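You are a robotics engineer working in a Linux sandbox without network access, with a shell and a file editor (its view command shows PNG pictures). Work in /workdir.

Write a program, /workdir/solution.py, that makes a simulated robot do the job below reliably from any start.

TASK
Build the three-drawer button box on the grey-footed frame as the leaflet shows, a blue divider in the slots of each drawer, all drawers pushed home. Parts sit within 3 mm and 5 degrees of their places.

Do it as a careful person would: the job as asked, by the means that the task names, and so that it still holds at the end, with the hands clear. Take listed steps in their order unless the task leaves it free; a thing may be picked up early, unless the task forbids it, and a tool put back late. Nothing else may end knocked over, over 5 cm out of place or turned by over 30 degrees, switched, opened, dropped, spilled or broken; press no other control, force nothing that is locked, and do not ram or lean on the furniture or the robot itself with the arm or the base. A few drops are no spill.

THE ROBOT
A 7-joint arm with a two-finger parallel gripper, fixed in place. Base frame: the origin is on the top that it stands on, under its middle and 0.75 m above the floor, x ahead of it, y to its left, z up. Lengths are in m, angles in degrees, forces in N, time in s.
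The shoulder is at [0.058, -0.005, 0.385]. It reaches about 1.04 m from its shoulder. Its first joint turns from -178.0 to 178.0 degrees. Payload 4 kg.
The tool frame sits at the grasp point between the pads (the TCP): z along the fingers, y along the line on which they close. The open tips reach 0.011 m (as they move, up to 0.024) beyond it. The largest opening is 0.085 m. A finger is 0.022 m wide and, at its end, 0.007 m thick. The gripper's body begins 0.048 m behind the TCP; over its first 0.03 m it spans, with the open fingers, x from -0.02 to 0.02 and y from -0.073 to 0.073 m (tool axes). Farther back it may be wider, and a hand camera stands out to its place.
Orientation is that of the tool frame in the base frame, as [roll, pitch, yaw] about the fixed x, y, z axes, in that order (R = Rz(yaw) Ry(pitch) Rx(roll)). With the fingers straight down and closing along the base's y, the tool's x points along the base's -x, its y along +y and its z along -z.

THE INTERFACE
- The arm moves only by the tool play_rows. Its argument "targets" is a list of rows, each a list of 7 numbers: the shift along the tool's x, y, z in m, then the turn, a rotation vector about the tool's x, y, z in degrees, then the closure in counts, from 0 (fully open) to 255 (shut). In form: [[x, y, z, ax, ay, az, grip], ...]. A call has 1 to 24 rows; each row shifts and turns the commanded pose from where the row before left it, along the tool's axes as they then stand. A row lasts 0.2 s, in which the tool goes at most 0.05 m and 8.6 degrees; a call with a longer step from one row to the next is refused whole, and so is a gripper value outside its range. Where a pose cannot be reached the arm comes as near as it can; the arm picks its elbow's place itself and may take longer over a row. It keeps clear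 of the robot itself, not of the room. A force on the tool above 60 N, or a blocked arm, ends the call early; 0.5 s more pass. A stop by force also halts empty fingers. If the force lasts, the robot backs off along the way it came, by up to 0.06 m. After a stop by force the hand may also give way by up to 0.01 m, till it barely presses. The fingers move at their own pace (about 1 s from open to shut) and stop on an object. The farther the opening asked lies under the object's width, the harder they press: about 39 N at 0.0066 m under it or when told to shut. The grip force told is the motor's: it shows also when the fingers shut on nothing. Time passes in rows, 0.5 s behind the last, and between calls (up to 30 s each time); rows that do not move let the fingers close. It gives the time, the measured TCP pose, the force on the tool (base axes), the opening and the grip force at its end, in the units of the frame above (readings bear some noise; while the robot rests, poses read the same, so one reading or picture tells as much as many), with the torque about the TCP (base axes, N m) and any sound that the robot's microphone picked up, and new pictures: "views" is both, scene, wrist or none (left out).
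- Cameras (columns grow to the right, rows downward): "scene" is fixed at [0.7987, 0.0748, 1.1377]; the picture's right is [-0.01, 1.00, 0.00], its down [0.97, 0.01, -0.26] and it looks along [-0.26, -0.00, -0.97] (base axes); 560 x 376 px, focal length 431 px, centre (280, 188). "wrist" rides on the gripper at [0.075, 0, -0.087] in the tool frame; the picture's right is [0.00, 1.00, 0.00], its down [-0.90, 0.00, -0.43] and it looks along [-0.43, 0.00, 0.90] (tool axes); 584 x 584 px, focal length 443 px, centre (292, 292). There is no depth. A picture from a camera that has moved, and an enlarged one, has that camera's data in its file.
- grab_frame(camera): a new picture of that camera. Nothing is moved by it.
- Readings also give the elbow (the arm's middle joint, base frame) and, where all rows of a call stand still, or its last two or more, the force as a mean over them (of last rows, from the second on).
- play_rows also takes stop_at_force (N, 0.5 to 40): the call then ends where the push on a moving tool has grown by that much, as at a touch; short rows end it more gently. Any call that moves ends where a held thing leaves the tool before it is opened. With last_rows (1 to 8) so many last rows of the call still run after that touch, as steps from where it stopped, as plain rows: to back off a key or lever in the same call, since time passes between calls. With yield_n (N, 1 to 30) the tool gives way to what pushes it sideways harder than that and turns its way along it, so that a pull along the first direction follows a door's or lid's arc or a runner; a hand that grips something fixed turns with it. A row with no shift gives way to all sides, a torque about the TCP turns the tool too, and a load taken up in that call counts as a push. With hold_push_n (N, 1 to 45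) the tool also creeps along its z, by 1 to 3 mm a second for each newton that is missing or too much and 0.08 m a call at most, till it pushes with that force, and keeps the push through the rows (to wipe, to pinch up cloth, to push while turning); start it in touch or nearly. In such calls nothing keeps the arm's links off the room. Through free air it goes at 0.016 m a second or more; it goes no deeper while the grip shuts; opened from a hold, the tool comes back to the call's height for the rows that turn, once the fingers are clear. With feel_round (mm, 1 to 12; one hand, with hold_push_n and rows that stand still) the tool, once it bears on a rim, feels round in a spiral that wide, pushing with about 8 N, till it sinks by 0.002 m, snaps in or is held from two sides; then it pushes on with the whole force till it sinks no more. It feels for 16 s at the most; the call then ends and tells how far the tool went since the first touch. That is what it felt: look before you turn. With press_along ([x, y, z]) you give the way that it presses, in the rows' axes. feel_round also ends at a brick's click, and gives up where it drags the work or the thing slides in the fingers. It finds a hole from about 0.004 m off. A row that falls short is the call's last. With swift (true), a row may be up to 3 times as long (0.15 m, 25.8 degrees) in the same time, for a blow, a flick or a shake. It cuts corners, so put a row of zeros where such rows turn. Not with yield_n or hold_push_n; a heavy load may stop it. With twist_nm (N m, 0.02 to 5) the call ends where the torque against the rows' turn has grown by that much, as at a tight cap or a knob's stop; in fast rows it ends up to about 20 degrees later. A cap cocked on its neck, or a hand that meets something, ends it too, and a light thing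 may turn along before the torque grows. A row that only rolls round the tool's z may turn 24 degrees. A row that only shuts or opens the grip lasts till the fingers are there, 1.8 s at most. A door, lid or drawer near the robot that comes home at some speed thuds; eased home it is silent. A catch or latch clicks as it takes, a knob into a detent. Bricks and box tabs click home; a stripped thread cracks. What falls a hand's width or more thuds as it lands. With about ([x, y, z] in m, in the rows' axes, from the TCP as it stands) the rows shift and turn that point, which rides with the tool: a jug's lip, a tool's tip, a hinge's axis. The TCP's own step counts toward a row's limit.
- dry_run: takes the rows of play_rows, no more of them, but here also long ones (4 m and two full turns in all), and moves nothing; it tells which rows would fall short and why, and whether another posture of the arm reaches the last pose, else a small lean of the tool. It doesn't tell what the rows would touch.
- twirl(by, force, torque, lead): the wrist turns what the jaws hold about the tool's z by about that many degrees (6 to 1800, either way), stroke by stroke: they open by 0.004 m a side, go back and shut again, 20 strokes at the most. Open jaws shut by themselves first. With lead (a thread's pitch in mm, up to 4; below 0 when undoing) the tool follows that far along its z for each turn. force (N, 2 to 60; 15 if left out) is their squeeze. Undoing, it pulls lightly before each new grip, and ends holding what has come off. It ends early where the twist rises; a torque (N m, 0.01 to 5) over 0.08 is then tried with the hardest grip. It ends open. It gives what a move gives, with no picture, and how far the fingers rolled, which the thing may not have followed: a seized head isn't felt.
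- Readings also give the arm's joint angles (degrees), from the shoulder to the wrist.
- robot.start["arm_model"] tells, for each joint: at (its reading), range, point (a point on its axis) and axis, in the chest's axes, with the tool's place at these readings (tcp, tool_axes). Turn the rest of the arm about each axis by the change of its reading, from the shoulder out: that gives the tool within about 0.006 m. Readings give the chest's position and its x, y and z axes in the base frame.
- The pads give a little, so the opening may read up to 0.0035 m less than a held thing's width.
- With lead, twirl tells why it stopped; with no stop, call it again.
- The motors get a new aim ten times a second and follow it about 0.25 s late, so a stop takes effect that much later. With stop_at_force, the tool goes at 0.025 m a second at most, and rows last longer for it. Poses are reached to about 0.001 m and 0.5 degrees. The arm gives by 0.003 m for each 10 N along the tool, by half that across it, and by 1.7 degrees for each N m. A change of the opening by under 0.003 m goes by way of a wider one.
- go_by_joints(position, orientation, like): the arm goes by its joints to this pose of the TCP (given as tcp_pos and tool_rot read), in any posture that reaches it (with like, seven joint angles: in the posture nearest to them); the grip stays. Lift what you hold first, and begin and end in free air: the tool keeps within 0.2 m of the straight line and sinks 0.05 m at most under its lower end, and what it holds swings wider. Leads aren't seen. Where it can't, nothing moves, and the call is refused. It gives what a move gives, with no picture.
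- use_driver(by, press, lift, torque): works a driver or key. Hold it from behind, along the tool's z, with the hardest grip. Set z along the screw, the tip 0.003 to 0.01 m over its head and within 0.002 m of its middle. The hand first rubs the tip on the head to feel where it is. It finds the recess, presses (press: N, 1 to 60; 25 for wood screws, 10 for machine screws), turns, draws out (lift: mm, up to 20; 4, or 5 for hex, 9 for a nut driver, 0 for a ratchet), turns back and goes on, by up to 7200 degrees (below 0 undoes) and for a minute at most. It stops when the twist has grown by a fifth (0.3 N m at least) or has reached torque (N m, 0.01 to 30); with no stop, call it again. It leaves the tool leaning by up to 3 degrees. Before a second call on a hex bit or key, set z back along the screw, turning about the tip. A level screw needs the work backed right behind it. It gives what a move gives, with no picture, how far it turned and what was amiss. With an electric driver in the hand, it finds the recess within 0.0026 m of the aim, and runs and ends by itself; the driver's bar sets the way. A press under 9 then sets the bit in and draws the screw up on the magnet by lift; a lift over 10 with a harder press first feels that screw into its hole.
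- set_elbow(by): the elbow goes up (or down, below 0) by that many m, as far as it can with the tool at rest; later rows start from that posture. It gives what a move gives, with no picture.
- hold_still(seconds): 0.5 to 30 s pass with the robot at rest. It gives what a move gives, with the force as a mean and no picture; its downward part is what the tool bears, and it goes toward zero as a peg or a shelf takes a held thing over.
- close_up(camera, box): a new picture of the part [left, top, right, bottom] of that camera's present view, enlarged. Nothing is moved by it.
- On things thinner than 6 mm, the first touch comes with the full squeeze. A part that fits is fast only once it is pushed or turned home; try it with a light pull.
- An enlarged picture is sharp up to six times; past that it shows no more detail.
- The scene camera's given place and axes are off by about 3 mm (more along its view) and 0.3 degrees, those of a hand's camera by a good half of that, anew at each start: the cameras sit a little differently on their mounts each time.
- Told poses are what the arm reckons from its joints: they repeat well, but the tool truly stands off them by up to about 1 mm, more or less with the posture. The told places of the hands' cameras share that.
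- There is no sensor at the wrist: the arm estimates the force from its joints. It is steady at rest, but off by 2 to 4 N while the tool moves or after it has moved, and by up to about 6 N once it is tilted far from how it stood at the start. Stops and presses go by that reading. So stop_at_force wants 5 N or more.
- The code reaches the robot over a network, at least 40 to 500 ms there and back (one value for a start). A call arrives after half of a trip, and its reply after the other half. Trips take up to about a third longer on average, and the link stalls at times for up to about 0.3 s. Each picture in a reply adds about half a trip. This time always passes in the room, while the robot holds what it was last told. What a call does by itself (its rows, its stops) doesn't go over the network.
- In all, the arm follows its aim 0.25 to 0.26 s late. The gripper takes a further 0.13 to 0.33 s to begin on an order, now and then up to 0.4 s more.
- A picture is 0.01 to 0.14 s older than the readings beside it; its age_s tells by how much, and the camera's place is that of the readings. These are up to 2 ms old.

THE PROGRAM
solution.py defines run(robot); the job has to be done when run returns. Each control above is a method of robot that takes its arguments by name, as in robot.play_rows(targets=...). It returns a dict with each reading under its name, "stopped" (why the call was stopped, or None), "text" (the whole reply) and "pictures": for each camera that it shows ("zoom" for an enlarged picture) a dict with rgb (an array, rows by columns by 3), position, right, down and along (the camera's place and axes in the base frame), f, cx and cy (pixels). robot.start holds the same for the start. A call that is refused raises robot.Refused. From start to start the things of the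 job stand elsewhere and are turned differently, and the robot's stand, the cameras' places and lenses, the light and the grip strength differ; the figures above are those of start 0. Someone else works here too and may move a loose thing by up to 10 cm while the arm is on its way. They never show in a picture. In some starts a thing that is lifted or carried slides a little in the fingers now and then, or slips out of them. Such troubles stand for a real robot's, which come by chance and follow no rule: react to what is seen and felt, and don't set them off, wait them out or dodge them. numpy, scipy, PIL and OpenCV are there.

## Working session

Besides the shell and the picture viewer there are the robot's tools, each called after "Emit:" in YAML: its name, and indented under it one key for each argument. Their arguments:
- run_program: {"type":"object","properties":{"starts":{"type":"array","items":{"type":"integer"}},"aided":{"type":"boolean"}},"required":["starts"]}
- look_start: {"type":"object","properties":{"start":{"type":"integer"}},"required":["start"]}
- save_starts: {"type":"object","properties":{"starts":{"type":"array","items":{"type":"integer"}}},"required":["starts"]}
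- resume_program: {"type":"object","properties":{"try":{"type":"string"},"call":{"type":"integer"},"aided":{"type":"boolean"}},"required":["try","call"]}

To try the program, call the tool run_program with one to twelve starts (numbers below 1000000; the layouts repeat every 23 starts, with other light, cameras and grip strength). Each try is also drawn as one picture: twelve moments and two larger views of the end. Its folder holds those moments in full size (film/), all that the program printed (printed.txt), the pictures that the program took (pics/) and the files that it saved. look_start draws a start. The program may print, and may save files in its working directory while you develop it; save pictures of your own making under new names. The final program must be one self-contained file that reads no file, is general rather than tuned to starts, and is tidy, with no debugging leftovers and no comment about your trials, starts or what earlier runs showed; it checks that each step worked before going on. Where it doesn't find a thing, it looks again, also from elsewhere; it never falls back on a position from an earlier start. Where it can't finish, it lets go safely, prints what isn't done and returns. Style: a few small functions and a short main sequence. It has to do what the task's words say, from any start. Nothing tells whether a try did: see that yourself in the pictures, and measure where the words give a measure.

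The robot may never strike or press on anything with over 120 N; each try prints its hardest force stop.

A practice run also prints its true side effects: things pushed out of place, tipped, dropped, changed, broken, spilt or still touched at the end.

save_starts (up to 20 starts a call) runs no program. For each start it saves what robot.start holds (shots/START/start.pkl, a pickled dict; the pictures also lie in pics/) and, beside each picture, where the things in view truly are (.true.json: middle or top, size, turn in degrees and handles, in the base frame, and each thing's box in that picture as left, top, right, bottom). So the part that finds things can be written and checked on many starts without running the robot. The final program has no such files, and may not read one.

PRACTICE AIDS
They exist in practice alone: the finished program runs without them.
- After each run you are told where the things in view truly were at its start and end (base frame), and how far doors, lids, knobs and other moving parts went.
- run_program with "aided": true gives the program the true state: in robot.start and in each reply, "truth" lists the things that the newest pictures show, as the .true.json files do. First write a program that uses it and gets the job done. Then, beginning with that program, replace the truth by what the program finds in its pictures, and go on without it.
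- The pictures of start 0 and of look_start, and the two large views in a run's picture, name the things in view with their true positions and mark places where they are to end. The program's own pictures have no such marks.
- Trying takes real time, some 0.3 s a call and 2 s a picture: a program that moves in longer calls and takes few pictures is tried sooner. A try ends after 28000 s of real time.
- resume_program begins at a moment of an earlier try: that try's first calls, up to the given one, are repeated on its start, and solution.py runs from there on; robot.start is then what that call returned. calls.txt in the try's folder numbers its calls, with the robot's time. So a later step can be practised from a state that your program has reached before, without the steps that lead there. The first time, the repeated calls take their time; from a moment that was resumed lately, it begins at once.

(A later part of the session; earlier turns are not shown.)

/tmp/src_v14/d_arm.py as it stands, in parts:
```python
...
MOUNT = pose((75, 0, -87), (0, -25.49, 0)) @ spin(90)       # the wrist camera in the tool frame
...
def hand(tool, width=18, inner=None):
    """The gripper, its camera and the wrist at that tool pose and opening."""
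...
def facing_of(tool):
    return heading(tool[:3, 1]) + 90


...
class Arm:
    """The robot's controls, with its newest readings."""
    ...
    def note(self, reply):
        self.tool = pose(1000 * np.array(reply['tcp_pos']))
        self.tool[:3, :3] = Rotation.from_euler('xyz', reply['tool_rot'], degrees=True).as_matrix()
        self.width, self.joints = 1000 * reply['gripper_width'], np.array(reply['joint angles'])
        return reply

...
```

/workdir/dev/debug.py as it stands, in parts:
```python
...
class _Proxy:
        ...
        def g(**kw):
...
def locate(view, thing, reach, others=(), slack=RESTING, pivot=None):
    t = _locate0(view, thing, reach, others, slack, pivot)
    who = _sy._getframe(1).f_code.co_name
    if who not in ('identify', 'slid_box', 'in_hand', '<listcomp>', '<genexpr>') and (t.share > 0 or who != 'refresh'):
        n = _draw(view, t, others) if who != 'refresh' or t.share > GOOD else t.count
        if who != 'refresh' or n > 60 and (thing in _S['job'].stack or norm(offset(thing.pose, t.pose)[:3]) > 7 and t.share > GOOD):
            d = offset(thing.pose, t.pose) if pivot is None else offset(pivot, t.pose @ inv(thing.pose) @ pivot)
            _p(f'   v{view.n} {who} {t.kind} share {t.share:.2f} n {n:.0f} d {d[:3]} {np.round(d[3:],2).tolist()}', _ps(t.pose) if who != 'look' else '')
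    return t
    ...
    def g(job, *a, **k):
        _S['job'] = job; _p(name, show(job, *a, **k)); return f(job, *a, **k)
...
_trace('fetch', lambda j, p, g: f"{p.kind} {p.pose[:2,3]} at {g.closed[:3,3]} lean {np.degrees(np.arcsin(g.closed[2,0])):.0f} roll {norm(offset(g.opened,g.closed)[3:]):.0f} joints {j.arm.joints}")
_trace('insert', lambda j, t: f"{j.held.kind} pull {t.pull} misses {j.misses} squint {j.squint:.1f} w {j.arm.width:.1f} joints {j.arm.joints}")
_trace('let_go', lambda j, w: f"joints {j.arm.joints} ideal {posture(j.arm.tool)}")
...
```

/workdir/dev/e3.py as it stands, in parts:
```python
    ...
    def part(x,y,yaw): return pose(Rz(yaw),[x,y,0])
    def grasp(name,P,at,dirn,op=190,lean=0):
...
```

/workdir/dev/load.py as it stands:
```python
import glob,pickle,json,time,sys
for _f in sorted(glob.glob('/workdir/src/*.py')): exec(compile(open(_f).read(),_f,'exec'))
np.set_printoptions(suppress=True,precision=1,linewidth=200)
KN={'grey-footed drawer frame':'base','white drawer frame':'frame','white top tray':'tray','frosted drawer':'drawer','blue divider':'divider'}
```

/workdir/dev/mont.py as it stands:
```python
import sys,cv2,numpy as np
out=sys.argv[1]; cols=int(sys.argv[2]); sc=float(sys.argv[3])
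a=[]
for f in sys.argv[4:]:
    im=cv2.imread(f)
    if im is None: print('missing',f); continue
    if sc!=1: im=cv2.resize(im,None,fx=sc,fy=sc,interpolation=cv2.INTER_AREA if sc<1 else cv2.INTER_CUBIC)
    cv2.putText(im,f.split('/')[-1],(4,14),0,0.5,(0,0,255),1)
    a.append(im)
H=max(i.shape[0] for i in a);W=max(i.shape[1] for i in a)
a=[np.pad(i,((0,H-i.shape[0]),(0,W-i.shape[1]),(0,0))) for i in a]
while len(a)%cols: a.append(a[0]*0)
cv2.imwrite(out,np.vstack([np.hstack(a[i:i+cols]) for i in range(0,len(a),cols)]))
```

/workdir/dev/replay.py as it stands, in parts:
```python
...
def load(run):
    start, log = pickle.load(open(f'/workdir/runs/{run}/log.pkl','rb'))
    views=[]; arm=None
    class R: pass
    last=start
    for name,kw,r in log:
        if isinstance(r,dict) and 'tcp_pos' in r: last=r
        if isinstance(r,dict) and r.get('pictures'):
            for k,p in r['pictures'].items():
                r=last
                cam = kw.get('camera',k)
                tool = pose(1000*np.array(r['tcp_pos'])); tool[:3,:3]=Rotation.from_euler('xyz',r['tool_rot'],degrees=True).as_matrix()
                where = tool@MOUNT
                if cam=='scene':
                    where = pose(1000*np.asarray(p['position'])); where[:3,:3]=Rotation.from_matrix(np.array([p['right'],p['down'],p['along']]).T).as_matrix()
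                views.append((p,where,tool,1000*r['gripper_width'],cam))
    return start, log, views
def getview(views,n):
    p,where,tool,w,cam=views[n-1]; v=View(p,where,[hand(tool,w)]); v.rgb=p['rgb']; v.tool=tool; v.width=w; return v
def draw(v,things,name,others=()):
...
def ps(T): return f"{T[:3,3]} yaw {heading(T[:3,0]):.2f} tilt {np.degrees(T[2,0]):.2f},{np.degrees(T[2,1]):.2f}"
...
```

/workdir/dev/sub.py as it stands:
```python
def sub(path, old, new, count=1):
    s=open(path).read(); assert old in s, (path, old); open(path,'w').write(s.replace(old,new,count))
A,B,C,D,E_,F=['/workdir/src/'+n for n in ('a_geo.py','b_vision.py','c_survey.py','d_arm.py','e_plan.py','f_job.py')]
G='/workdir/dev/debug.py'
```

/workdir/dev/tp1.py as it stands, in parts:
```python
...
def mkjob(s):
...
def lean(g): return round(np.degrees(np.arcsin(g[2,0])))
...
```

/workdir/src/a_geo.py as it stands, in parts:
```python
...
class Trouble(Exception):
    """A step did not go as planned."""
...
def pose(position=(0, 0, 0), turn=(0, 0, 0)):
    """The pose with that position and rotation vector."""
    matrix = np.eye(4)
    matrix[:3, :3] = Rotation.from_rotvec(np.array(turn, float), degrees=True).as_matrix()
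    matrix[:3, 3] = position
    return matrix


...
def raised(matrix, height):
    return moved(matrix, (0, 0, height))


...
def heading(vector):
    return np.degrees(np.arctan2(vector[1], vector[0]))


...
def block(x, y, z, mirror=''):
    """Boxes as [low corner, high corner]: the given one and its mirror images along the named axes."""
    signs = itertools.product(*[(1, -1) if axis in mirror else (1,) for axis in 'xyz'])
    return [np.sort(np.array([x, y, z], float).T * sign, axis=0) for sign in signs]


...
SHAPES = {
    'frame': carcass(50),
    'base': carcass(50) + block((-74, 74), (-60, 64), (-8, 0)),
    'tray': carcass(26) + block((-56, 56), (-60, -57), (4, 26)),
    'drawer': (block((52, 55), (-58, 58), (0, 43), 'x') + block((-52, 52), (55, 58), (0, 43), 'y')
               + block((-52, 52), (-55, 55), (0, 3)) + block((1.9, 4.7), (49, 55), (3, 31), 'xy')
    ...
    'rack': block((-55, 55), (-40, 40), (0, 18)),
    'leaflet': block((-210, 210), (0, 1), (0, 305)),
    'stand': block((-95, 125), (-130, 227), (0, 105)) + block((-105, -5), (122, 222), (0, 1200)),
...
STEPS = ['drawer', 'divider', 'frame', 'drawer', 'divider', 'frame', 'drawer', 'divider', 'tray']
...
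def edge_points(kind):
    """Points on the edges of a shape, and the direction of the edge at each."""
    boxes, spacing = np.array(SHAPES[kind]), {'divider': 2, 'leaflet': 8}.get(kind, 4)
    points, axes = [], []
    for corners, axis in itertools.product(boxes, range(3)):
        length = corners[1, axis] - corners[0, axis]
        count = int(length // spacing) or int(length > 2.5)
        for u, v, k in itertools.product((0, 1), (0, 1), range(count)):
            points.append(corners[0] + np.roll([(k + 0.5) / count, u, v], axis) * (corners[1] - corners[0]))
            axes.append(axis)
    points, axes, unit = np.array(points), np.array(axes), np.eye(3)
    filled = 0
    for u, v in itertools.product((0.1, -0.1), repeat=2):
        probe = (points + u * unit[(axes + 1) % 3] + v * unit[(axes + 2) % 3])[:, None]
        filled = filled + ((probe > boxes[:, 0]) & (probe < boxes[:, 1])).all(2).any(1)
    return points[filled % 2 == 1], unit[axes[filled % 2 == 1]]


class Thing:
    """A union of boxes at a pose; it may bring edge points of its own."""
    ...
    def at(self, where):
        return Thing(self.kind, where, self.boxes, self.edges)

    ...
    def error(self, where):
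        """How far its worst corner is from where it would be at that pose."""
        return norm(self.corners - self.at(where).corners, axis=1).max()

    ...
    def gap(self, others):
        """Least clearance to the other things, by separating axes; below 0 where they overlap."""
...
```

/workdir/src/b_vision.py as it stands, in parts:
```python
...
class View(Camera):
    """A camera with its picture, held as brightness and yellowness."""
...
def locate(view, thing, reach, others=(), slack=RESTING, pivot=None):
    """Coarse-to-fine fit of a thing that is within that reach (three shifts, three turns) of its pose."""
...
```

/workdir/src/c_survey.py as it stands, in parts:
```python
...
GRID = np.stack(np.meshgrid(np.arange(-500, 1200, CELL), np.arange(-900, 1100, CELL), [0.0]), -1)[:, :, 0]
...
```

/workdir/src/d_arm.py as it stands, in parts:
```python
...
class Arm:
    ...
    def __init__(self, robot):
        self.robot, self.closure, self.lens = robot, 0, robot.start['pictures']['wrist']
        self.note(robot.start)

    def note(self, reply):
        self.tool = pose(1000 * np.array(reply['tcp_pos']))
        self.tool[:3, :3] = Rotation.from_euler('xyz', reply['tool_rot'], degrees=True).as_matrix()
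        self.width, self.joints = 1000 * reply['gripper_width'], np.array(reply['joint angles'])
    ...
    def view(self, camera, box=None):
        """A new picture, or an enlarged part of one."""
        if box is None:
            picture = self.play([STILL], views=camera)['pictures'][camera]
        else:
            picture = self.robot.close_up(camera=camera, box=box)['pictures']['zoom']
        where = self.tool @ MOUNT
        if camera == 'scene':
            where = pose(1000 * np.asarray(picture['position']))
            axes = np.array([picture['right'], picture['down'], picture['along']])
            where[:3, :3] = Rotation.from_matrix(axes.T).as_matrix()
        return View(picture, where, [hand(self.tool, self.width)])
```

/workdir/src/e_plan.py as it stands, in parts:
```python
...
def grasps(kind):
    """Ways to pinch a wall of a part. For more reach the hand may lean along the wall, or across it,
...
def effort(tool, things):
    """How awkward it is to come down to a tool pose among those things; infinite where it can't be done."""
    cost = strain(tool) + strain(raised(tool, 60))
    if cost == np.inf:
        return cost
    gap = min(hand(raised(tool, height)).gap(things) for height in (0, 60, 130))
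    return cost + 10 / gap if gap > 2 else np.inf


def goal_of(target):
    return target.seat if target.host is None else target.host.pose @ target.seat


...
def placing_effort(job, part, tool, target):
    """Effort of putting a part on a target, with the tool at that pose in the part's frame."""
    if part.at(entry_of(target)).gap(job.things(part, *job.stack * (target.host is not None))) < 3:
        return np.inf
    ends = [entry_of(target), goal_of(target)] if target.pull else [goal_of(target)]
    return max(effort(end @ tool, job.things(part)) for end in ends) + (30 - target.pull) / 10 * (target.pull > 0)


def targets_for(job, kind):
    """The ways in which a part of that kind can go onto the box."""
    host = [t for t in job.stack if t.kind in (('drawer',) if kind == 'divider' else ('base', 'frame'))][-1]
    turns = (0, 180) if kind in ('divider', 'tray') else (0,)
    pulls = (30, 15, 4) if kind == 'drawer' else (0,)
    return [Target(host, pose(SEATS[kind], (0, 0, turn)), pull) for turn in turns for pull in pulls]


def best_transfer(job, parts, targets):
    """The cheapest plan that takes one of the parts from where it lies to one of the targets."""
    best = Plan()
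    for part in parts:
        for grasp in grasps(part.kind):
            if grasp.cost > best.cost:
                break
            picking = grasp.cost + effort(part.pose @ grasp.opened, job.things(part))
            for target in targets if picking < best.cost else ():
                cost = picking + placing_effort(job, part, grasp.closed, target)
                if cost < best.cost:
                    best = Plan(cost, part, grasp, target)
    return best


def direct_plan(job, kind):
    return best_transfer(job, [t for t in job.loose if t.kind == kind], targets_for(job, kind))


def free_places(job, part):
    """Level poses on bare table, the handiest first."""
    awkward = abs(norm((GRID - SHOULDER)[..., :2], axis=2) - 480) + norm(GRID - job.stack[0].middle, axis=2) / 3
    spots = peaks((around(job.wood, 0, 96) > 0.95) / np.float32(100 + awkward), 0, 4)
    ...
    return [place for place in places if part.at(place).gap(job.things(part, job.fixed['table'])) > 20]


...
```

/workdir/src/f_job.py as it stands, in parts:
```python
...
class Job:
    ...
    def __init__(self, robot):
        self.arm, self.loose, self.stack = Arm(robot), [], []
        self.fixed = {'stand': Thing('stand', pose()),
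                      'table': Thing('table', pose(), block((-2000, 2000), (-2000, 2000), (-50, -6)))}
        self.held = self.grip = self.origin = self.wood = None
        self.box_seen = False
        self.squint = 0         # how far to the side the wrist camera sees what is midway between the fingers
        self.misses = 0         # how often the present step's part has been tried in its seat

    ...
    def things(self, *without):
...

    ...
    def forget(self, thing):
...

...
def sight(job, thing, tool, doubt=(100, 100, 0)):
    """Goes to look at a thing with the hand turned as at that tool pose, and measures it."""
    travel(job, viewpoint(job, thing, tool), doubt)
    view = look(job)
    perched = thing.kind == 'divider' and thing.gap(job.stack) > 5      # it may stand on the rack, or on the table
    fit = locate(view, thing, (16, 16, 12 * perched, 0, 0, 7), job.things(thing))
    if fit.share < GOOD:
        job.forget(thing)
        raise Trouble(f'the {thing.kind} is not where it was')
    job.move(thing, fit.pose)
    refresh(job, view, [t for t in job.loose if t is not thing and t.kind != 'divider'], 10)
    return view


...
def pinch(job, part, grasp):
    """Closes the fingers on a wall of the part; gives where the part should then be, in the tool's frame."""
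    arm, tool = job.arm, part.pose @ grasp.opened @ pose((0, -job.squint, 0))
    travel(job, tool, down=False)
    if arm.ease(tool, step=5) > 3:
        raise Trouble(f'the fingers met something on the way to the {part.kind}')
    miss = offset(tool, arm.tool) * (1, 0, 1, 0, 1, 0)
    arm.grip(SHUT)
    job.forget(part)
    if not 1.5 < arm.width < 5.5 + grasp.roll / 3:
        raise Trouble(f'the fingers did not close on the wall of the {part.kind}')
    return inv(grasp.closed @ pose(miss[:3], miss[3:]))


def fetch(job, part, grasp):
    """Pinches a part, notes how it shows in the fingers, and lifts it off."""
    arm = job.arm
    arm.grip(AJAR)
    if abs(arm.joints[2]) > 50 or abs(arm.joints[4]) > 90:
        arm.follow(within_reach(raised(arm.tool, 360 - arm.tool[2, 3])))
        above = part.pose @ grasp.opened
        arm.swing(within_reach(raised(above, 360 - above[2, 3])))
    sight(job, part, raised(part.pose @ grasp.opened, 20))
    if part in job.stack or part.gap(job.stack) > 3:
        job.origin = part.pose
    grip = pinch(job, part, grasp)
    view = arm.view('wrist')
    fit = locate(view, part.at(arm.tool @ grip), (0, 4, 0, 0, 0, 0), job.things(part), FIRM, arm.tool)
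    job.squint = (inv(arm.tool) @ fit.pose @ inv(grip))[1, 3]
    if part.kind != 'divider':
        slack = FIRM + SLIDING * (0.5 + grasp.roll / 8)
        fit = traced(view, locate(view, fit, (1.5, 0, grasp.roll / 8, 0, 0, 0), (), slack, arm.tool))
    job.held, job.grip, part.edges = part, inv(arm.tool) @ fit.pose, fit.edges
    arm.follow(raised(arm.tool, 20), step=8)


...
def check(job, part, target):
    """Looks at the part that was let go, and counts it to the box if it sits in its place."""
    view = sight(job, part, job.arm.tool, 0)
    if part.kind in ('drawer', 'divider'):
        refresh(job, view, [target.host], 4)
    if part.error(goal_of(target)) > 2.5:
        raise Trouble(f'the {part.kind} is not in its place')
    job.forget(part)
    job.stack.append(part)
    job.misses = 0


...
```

View /tmp/m105.png

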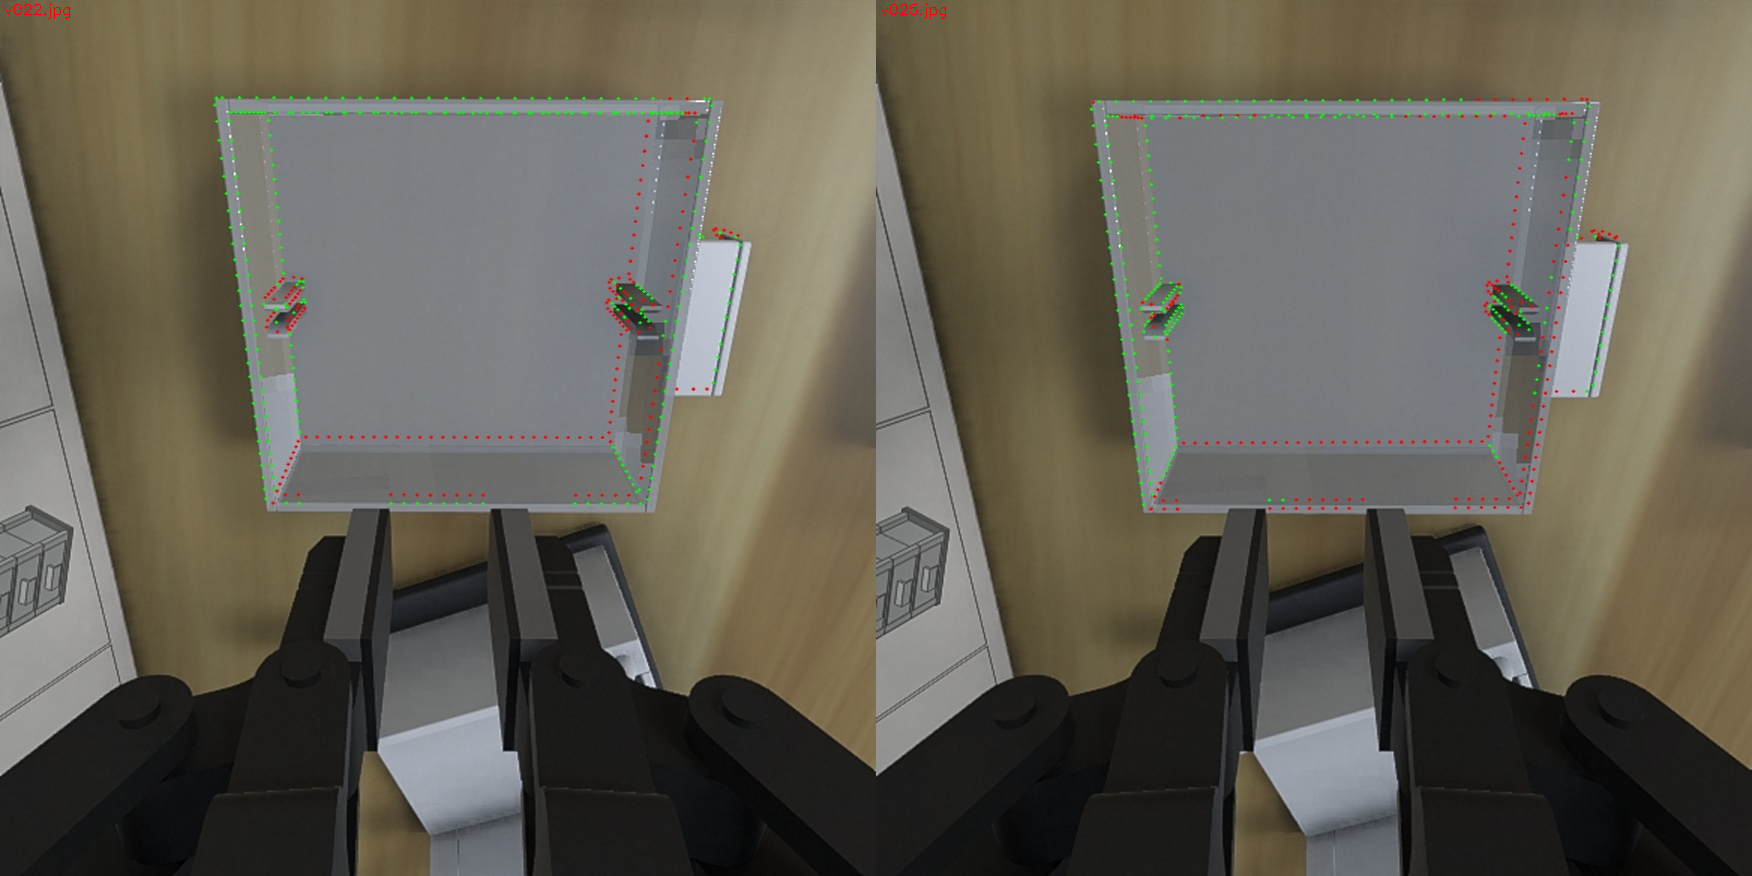

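```bash
cd /workdir && python3 - <<'E'
import cv2, numpy as np
ims=[]
for s in (0,2,4,7,11,16):
    im=cv2.imread(f'shots/{s}/pics/000_wrist.png')
    c=np.hstack([im[280:470,60:190],im[280:470,394:524]])
    ims.append(cv2.resize(c,None,fx=2.4,fy=2.4,interpolation=cv2.INTER_CUBIC))
cv2.imwrite('/tmp/m106.png',np.vstack([np.hstack(ims[:3]),np.hstack(ims[3:])]))
import pickle
print([(pickle.load(open(f'shots/{s}/start.pkl','rb'))['gripper_width'], round(pickle.load(open(f'shots/{s}/start.pkl','rb'))['pictures']['wrist']['f'])) for s in range(12)])
E
```

```text
[(0.0853, 443), (0.0853, 443), (0.0851, 443), (0.0852, 443), (0.0852, 443), (0.0853, 443), (0.0852, 443), (0.0852, 443), (0.0853, 443), (0.0853, 443), (0.0853, 443), (0.0853, 443)]
```

View /tmp/m106.png

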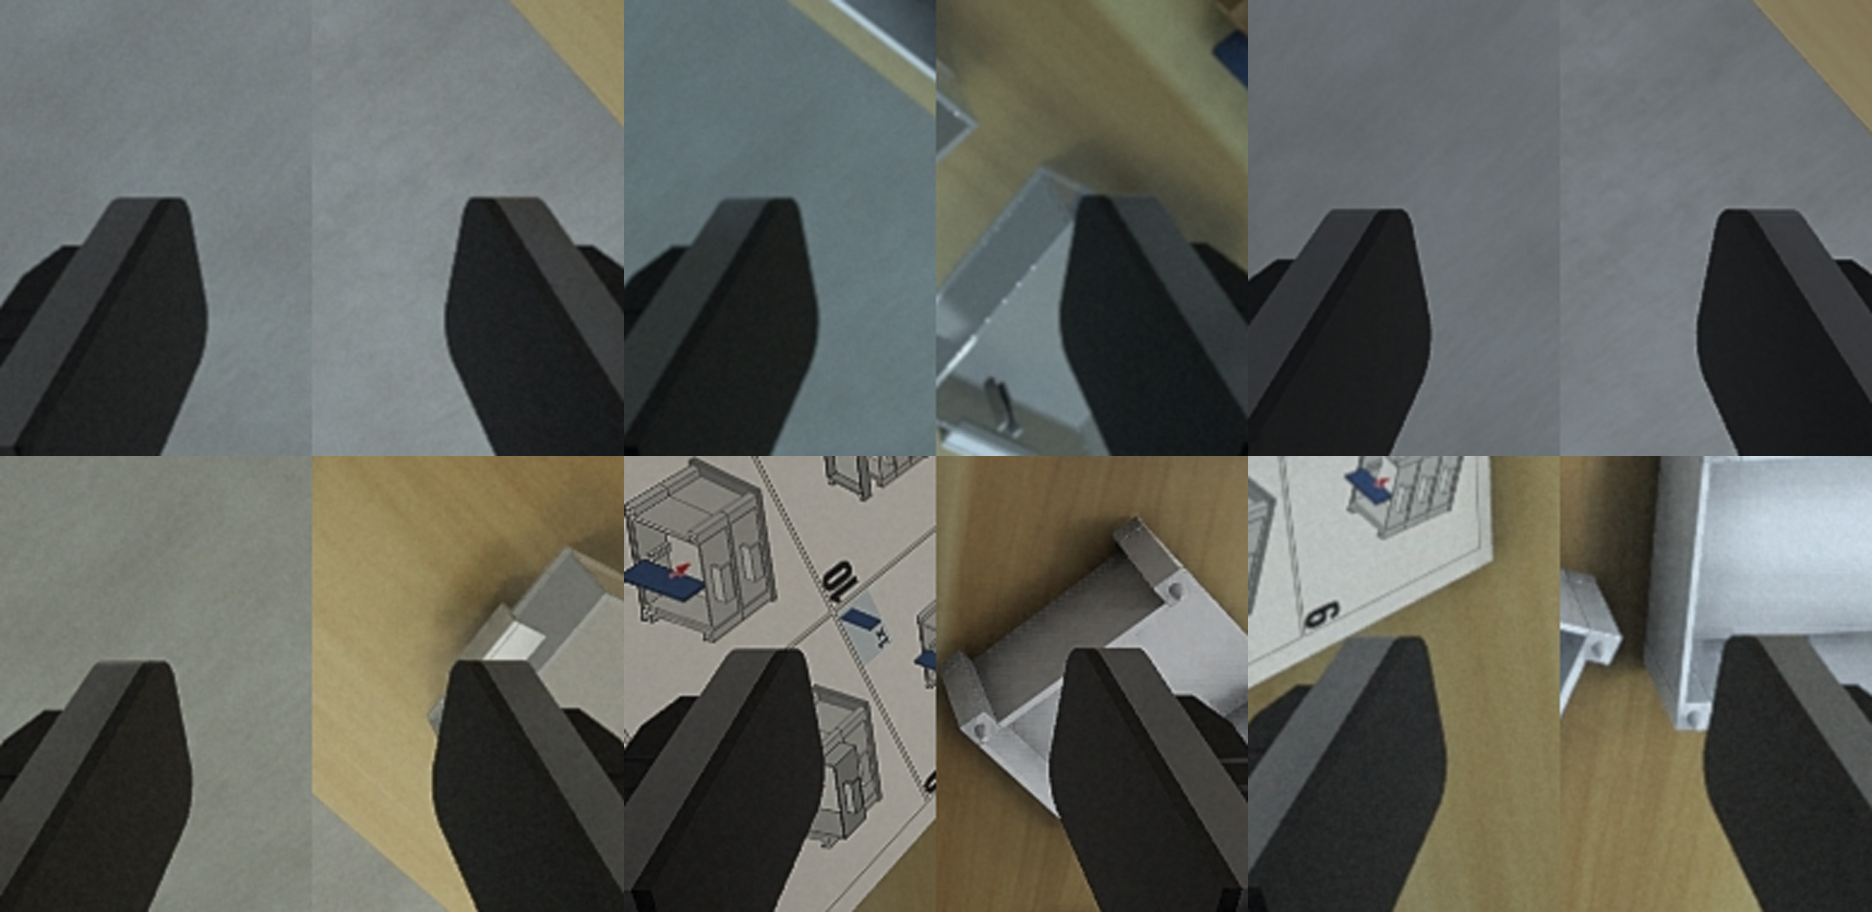

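```bash
cd /workdir && cat > /tmp/t_pads.py <<'E'
exec(open('/workdir/dev/replay.py').read())
def calib(d,box):
    SHAPES['pads']=box; edge_points.cache_clear()
    v=View(d['pictures']['wrist'],MOUNT); v.rgb=d['pictures']['wrist']['rgb']
    return v,locate(v,Thing('pads',pose()),(6,6,6,0,0,0),(),np.array([5,5,5,1e-3,1e-3,1e-3]),pose())
box=block((-11,11),(42.6,50),(-26,11),'y')
res=[]
for s in range(40):
    d=pickle.load(open(f'shots/{s}/start.pkl','rb'))
    v,f=calib(d,box); res.append([*f.pose[:3,3],f.share,f.count])
    if s in (0,4,11,16): draw(v,[f],f'/tmp/pad{s}.png')
    print(s,f.pose[:3,3],round(f.share,2),f.count)
res=np.array(res); print(res.mean(0),res.std(0))
E
python3 /tmp/t_pads.py && python3 dev/mont.py /tmp/m107.png 2 1 /tmp/pad0.png /tmp/pad4.png
```

```text
0 [-1.2  1.6 -0. ] 0.76 90
1 [ 1.  -1.   2.5] 0.63 90
2 [-0.6  0.4 -0.4] 0.78 90
3 [0.  0.3 0.9] 0.88 90
4 [ 0.4  0.4 -4.5] 0.64 90
5 [ 0.5 -1.4 -1.2] 0.71 90
6 [ 0.7  0.3 -0.8] 0.76 90
7 [-1.7  0.  -0.7] 0.83 90
8 [ 1.4 -0.2 -4.4] 0.79 90
9 [ 1.3  0.5 -0.8] 0.8 90
10 [-0.1  1.6 -0.3] 0.84 90
11 [-2.   0.1  2. ] 0.82 90
12 [-0.7 -0.3  1.8] 0.84 90
13 [-0.7 -1.1 -1.7] 0.7 90
14 [ 0.2 -1.4 -0.5] 0.74 90
15 [ 2.4  1.4 -3.1] 0.58 90
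16 [ 2.4  1.7 -1.9] 0.8 90
17 [-1.  -0.1  0.5] 0.71 90
18 [ 2.4  3.2 -2.6] 0.8 88
19 [-1.6  1.1  1.3] 0.73 90
20 [-1.4 -0.9  3.3] 0.82 90
21 [ 1.6  1.2 -3.1] 0.47 90
22 [ 0.6 -0.3  0.2] 0.66 90
23 [-0.2  0.4  0.6] 0.74 90
24 [0.1 1.  0.2] 0.68 90
25 [-1.3 -0.3  2.7] 0.86 90
26 [-0.1 -0.6  2.9] 0.71 90
27 [-1.5 -0.6  3.5] 0.69 90
28 [-1.4  0.1  2.1] 0.73 90
29 [ 2.2 -0.6  0.4] 0.84 90
30 [-0.1  0.2  3. ] 0.78 90
31 [ 1.  -1.5 -0.5] 0.69 90
32 [ 0.5  0.9 -0.4] 0.79 90
33 [ 0.6 -1.   2.7] 0.78 90
34 [0.1 2.4 0.9] 0.78 90
35 [-0.6 -0.4  0.1] 0.69 90
36 [-1.1 -0.3 -1.3] 0.76 90
37 [-0.6  0.8 -0.8] 0.69 90
38 [ 0.4 -1.5 -1.4] 0.81 90
39 [ 1.   0.7 -1.6] 0.74 90
[ 0.1  0.2 -0.   0.7 90. ] [1.2 1.1 2.  0.1 0.3]
```

View /tmp/m107.png

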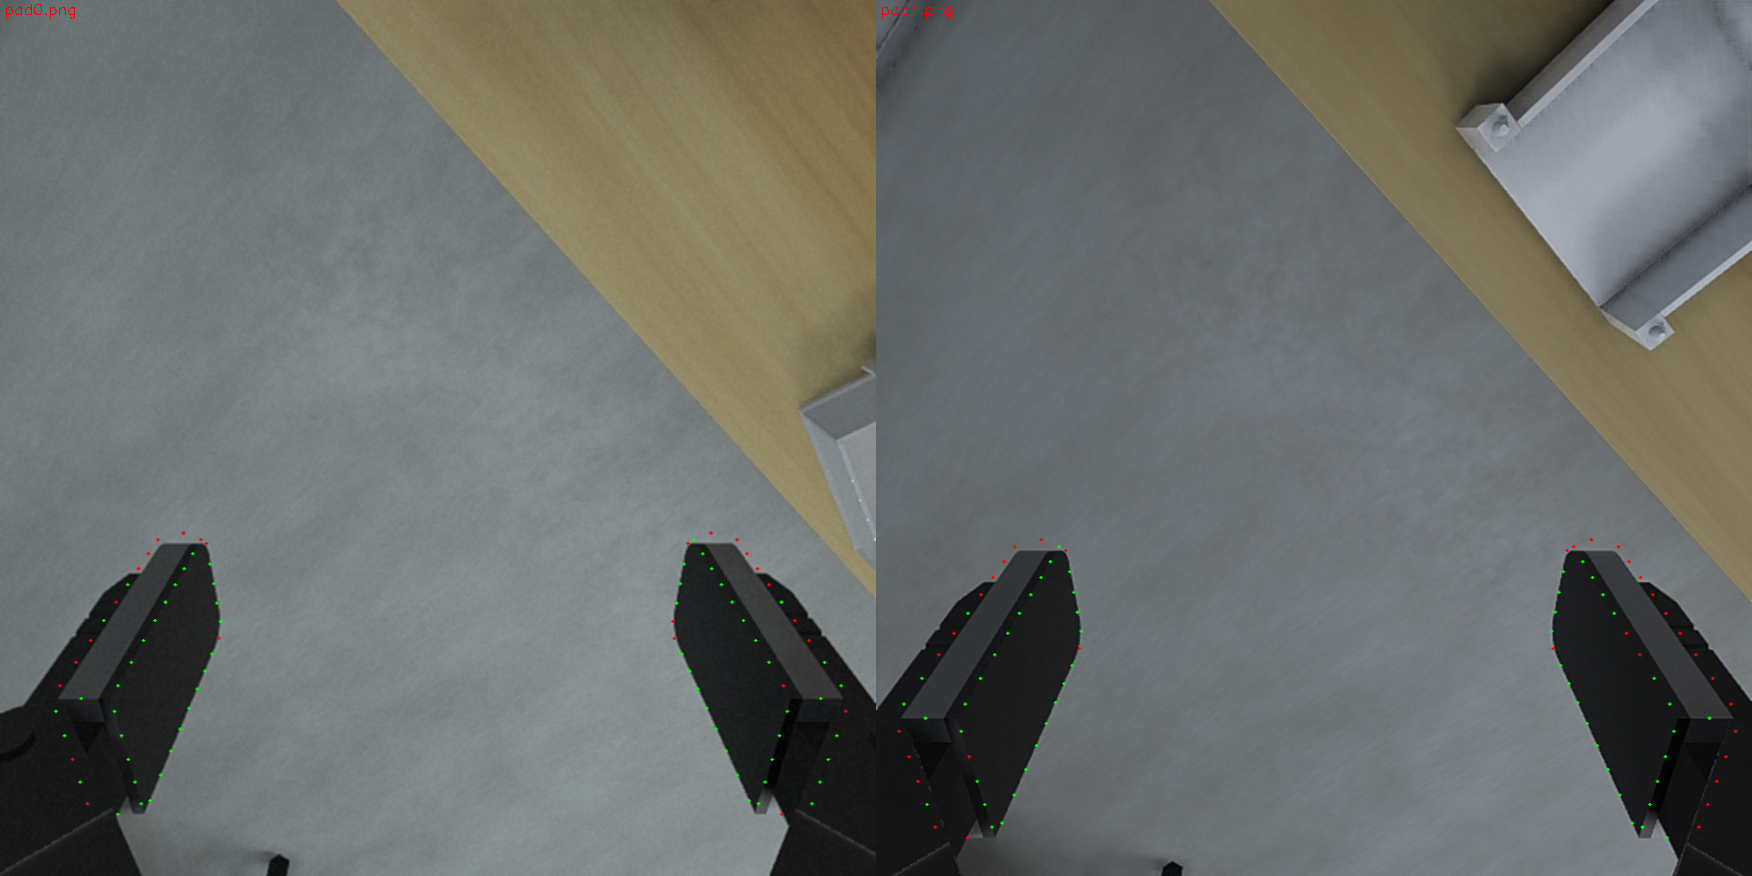

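```bash
cd /workdir && python3 - <<'E'
exec(open('dev/sub.py').read())
sub(A,'''    'leaflet': block(''','''    'pads': block((-11, 11), (42.6, 49.7), (-26, 11), 'y'),       # of the open gripper, in the tool frame
    'leaflet': block(''')
sub(A,"{'divider': 2, 'leaflet': 8}","{'pads': 1.5, 'divider': 2, 'leaflet': 8}")
sub(D,'''        self.note(robot.start)

''','''        self.note(robot.start)
        pads = locate(View(self.lens, MOUNT), Thing('pads', pose()), (7, 7, 9, 0, 0, 0), slack=np.repeat([5, 1e-3], 3))
        self.mount = inv(pads.pose) @ MOUNT     # where the camera truly sits, by how it sees the open fingers

''')
sub(D,"where = self.tool @ MOUNT","where = self.tool @ self.mount")
sub(F,'''        self.squint = 0         # how far to the side the wrist camera sees what is midway between the fingers
''','')
sub(F,"part.pose @ grasp.opened @ pose((0, -job.squint, 0))","part.pose @ grasp.opened")
sub(F,'''    job.squint = (inv(arm.tool) @ fit.pose @ inv(grip))[1, 3]
''','')
sub(F,"part.at(arm.tool @ grip), (0, 4, 0, 0, 0, 0)","part.at(arm.tool @ grip), (0, 2, 0, 0, 0, 0)")
sub(F,"(16, 16, 12 * perched, 0, 0, 7)","(16, 16, 12 if perched else 1, 0, 0, 7)")
sub(F,'''    if part.error(goal_of(target)) > 2.5:
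        raise Trouble(f'the {part.kind} is not in its place')''','''    part.pose[2, 3] = max(part.pose[2, 3], goal_of(target)[2, 3])       # it cannot be lower than its seat
    if part.error(goal_of(target)) > 2.5:
        raise Trouble(f'the {part.kind} is not in its place')''')
sub(E_,"gap = min(hand(raised(tool, height)).gap(things)","gap = min(hand(raised(tool, height), inner=1.5).gap(things)")
sub(G," squint {j.squint:.1f}","")
sub(G,"('identify', 'slid_box',","('__init__', 'identify', 'slid_box',")
sub('dev/replay.py',"    last=start\n","    last=start; rb=R(); rb.start=start; mount=Arm(rb).mount\n")
sub('dev/replay.py',"where = tool@MOUNT\n                if","where = tool@mount\n                if")
E
cat > /tmp/t_pads2.py <<'E'
exec(open('/workdir/dev/replay.py').read())
class R: pass
out=[]
for s in range(40):
    r=R(); r.start=pickle.load(open(f'shots/{s}/start.pkl','rb')); out.append(MOUNT[:3,3]-Arm(r).mount[:3,3])
print(np.array(out).T)
start,log,views=load('016_start4')
for n in (22,25,28):
    v=getview(views,n); f=locate(v,Thing('drawer',pose((486.4,271.1,0),(0,0,49.6))),(16,16,1,0,0,7)); print(f.share,ps(f.pose))
E
python3 /tmp/t_pads2.py; python3 dev/tp1.py $(seq 0 22)
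```

```text
[[-1.2  0.9 -0.8 -0.   0.3  0.5  0.7 -1.7  1.3  0.9 -0.1 -2.  -0.7 -0.8  0.5  2.9  2.3 -1.   2.3 -1.9 -1.6 -0.4  0.4 -0.3  0.  -1.4 -0.2 -1.  -1.5  2.2 -0.2  0.9  0.4  0.5  0.1 -0.7 -1.3 -0.7  0.3
   0.9]
 [ 1.6 -1.   0.3  0.3  0.4 -1.4  0.3  0.  -0.2  0.5  1.6  0.1 -0.3 -1.1 -1.2  1.7  1.7 -0.1  3.1  1.  -0.9  1.2 -0.3  0.4  0.9 -0.3 -0.6 -0.3  0.1 -0.6  0.2 -1.5  0.8 -1.   2.4 -0.4 -0.4  0.8 -1.5
   0.7]
 [-0.   2.5 -0.4  0.9 -4.4 -1.2 -0.7 -0.7 -4.3 -0.7 -0.3  2.   1.8 -1.6 -0.7 -3.5 -1.9  0.5 -2.6  1.5  3.3 -1.2  0.1  0.7  0.2  2.7  3.   3.   2.1  0.5  3.  -0.5 -0.4  2.7  0.9  0.1 -1.3 -0.8 -1.3
  -1.6]]
0.8867102396514162 [485.9 271.3  -0.6] yaw 49.65 tilt -0.09,-0.03
0.869281045751634 [486.1 271.3  -0.4] yaw 49.57 tilt 0.03,0.07
0.9019607843137255 [486.  271.4  -0.3] yaw 49.60 tilt 0.11,0.12
{'frame': 530, 'base': 530, 'tray': 664, 'drawer': 368, 'divider': 1470} 0.7350423336029053
0 dra 2.1 | div 2.7 | fra 1.1 | dra 2.1 | div 2.7 | fra 2.8 L15 | dra 3.1 | div 2.7 | tra 1.6 2.8s
1 dra 2.1 | div 2.7 | fra 1.1 | dra 2.1 | div 3.1 | fra 2.1 L-15 | [move drawer 6.3 L30 to [276. 316.]] dra 2.1 | div 9.5 R10 | tra 3.5 L-15 11.4s
2 dra 2.1 | div 2.7 | fra 1.1 | dra 2.7 | div 2.7 | fra 2.3 | dra 6.3 L-30 | div 2.7 | tra 1.6 4.0s
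3 dra 2.1 | div 12.7 R10 | fra 1.1 | dra 2.1 | div 17.9 R20 | fra 2.5 | dra 2.1 | div 23.0 R28 | tra 1.6 4.0s
4 dra 3.5 | div 2.7 | fra 1.2 | dra 3.5 | div 2.7 | fra 3.5 L-30 | dra ***NONE*** | div 5.1 L-15 | tra 2.0 7.9s
5 dra 2.1 | div 2.7 | fra 2.2 L-15 | dra 2.5 | div 2.7 | fra 3.1 L-30 | [move drawer 4.8 L30 to [540. -12.]] dra 2.1 | div 5.0 L15 | tra 1.6 10.8s
6 dra 2.1 | div 2.7 | fra 1.1 | dra 2.1 | div 2.7 | fra 3.1 L-30 | dra 6.9 L30 | div 5.0 L-15 | tra 1.6 3.2s
7 dra 4.0 p15 | div 2.7 | fra 1.1 | dra 2.8 | div 2.7 | fra 1.1 | dra 6.4 L-30 | div 3.9 | tra 2.6 L-15 3.9s
8 dra 4.7 p4 | div 3.8 L-15 | fra 1.1 | dra 2.1 | div 3.8 L-15 | fra 1.5 | dra 4.1 | div 9.5 L-30 | tra 3.6 L30 5.5s
9 dra 2.7 | div 3.1 | fra 1.6 | dra 3.0 | div 5.8 L-15 | fra 1.8 | dra 11.5 R10 | div 11.2 L-15 R10 | tra 2.4 4.1s
10 dra 2.3 | div 2.7 | fra 1.1 | dra 2.3 | div 2.7 | fra 3.1 L-30 | [move drawer 2.8 to [ 468. -108.]] dra 2.1 | div 5.0 L15 | tra 2.0 22.9s
11 dra 3.4 | div 3.8 L-15 | fra 1.1 | dra 2.1 | div 3.9 L-15 | fra 3.4 L15 | dra 3.1 | div 5.0 L-15 | tra 14.2 L45 R10 6.0s
12 dra 2.1 | div 2.7 | fra 1.1 | dra 2.1 | div 2.8 | fra 3.1 L-30 | dra ***NONE*** | div 4.8 L-15 | tra 1.6 6.8s
13 [move frame 6.3 L-30 to [ 124. -476.]] dra 3.4 | div 2.7 | fra 1.1 | dra 3.1 | div 2.7 | fra 1.1 | dra 10.0 L30 | div 5.0 L-15 | tra 3.9 L-30 34.9s
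14 dra 2.6 | div 2.7 | fra 1.1 | dra 2.4 | div 2.8 | fra 3.1 L-30 | dra 10.5 R10 | div 4.8 L-15 | tra 1.6 3.1s
15 dra 2.6 | div 3.4 | fra 1.1 | dra 2.6 | div 3.2 | fra 1.1 | [move drawer 6.7 L30 to [524. 108.]] dra 2.1 | div 5.0 L-15 | tra 1.9 8.7s
16 dra 2.5 | div 3.8 L-15 | fra 1.1 | dra 2.3 | div 3.8 L-15 | fra 1.1 | dra 3.7 | div 9.5 L-30 | tra 5.2 L45 4.4s
17 dra 4.7 p4 | div 3.8 L-15 | fra 1.1 | dra 3.6 | div 3.8 L-15 | fra 3.1 L30 | dra 4.8 | div 9.5 L-30 | tra 5.6 L30 7.6s
18 dra 2.3 | div 2.7 | fra 1.1 | dra 2.1 | div 2.8 | fra 3.4 L-15 | dra 7.9 L-45 | div 4.8 L-15 | tra 1.6 3.3s
19 dra 13.9 L-30 | div 3.8 L-15 | fra 1.1 | [move drawer 6.6 to [532.  68.]] dra 5.9 L-30 | div 3.8 L-15 | fra 1.1 | [move drawer 7.8 L15 to [532.  68.]] dra 5.6 L-30 | div 5.1 L-15 | tra 2.5 47.8s
20 dra 2.1 | div 2.7 | fra 1.1 | dra 2.1 | div 2.8 | fra 4.7 L15 | dra 7.0 L-45 | div 4.8 L-15 | tra 1.6 2.3s
21 dra 4.7 p4 | div 3.8 L-15 | fra 1.4 | dra 2.1 | div 3.8 L-15 | fra 2.1 L15 | dra 2.1 | div 9.5 L-30 | tra 7.4 L45 4.3s
22 dra 2.1 | div 2.7 | fra 1.1 | dra 2.1 | div 2.8 | fra 3.1 L-15 | dra 13.1 L-30 R10 | div 4.8 L-15 | tra 2.6 L-15 2.6s
```

```bash
cd /workdir && cat > /tmp/t_pl.py <<'E'
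import sys; sys.argv=['x']
__name__='t'
exec(open('/workdir/dev/tp1.py').read())
for s in (4,12,19):
    job=mkjob(s)
    for kind in STEPS[:6 if s!=19 else 0]:
        p=direct_plan(job,kind)
        cell=norm((GRID-p.part.middle)[...,:2],axis=2)<100; job.wood=np.where(cell,1,job.wood).astype(np.float32)
        job.forget(p.part); p.part.pose=goal_of(p.target); job.stack.append(p.part)
    print('start',s,'box',job.stack[0].pose[:3,3],round(heading(job.stack[0].pose[:3,0])))
    for part in [t for t in job.loose if t.kind=='drawer']:
        print(' drawer',part.pose[:3,3],round(heading(part.pose[:3,0])))
        G=grasps('drawer'); T=targets_for(job,'drawer')
        pick=[g for g in G if effort(part.pose@g.opened,job.things(part))<np.inf]
        put=[g for g in G if g.roll==0 and any(placing_effort(job,part,g.closed,t)<np.inf for t in T)]
        d=lambda g:(tuple(g.closed[:2,3].round().astype(int).tolist()),round(facing_of(g.closed)),lean(g.closed),g.roll)
        print('  pick',len(pick),sorted({d(g) for g in pick})[:14]); print('  put',len(put),sorted({d(g) for g in put})[:14])
        print('  free',sorted({tuple(p[:2,3].round().tolist()) for p in free_places(job,part)}),len(free_places(job,part)))
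E
python3 /tmp/t_pl.py
```

```text
start 4 box [390.1 120.6   8. ] -108
 drawer [780.1 263.4   0. ] 100
  pick 107 [((-54, -21), 270, 15, 0), ((-54, -21), 270, 15, 10), ((-54, -21), 270, 15, 20), ((-54, -18), 270, 30, 0), ((-54, -18), 270, 30, 10), ((-54, -18), 270, 30, 20), ((-54, -15), 270, 45, 0), ((-54, -15), 270, 45, 10), ((-54, -15), 270, 45, 20), ((-54, 4), 270, 15, 0), ((-54, 4), 270, 15, 10), ((-54, 4), 270, 15, 20), ((-54, 7), 270, 30, 0), ((-54, 7), 270, 30, 10)]
  put 15 [((-41, -56), 180, -30, 0), ((-37, -56), 0, 0, 0), ((-37, -56), 180, 0, 0), ((-30, -56), 0, -15, 0), ((-30, -56), 180, 15, 0), ((24, -56), 180, -45, 0), ((27, -56), 180, -30, 0), ((30, -56), 0, 15, 0), ((30, -56), 180, -15, 0), ((37, -56), 0, 0, 0), ((37, -56), 180, 0, 0)]
  free [] 0
start 12 box [402.  295.3   8. ] 99
 drawer [412.1 691.9   0. ] 154
  pick 85 [((-54, -18), 270, 30, 0), ((-54, -18), 270, 30, 10), ((-54, -18), 270, 30, 20), ((-54, -15), 270, 45, 0), ((-54, -15), 270, 45, 10), ((-54, -15), 270, 45, 20), ((-54, 4), 270, 15, 0), ((-54, 4), 270, 15, 10), ((-54, 4), 270, 15, 20), ((-54, 7), 270, 30, 0), ((-54, 7), 270, 30, 10), ((-54, 7), 270, 30, 20), ((-54, 10), 270, 45, 0), ((-54, 10), 270, 45, 10)]
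  put 24 [((-41, -56), 0, 30, 0), ((-41, -56), 180, -30, 0), ((-37, -56), 0, 0, 0), ((-37, -56), 180, 0, 0), ((-30, -56), 0, -15, 0), ((-30, -56), 180, 15, 0), ((-27, -56), 0, -30, 0), ((-27, -56), 180, 30, 0), ((-24, -56), 0, -45, 0), ((-24, -56), 180, 45, 0), ((24, -56), 0, 45, 0), ((24, -56), 180, -45, 0), ((27, -56), 0, 30, 0), ((27, -56), 180, -30, 0)]
  free [] 0
start 19 box [326.1  40.6   8. ] -108
 drawer [557.5 230.3   0. ] 46
  pick 236 [((-54, -32), 90, 30, 0), ((-54, -32), 90, 30, 10), ((-54, -32), 90, 30, 20), ((-54, -32), 270, -30, 0), ((-54, -32), 270, -30, 10), ((-54, -32), 270, -30, 20), ((-54, -29), 90, 15, 0), ((-54, -29), 90, 15, 10), ((-54, -29), 90, 15, 20), ((-54, -29), 270, -15, 0), ((-54, -29), 270, -15, 10), ((-54, -29), 270, -15, 20), ((-54, -25), 90, 0, 0), ((-54, -25), 90, 0, 10)]
  put 3 [((-41, -56), 180, -30, 0), ((24, -56), 180, -45, 0), ((27, -56), 180, -30, 0)]
  free [(116.0, -468.0)] 8
 drawer [683.1  63.8   0. ] 118
  pick 162 [((-54, -25), 90, 0, 0), ((-54, -25), 90, 0, 10), ((-54, -25), 270, 0, 0), ((-54, -25), 270, 0, 10), ((-54, -21), 90, -15, 10), ((-54, -21), 90, -15, 20), ((-54, -21), 270, 15, 0), ((-54, -21), 270, 15, 10), ((-54, -21), 270, 15, 20), ((-54, -18), 90, -30, 20), ((-54, -18), 270, 30, 0), ((-54, -18), 270, 30, 10), ((-54, -18), 270, 30, 20), ((-54, -15), 270, 45, 0)]
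  put 3 [((-41, -56), 180, -30, 0), ((24, -56), 180, -45, 0), ((27, -56), 180, -30, 0)]
  free [(116.0, -468.0)] 8
 drawer [803.6 238.8   0. ] 125
  pick 88 [((-54, -18), 270, 30, 0), ((-54, -18), 270, 30, 10), ((-54, -15), 270, 45, 0), ((-54, -15), 270, 45, 10), ((-54, -15), 270, 45, 20), ((-54, 7), 270, 30, 0), ((-54, 7), 270, 30, 10), ((-54, 7), 270, 30, 20), ((-54, 10), 270, 45, 0), ((-54, 10), 270, 45, 10), ((-54, 10), 270, 45, 20), ((-53, 29), 270, 15, 0), ((-53, 32), 270, 30, 0), ((-53, 32), 270, 30, 10)]
  put 3 [((-41, -56), 180, -30, 0), ((24, -56), 180, -45, 0), ((27, -56), 180, -30, 0)]
  free [(116.0, -468.0)] 8
```

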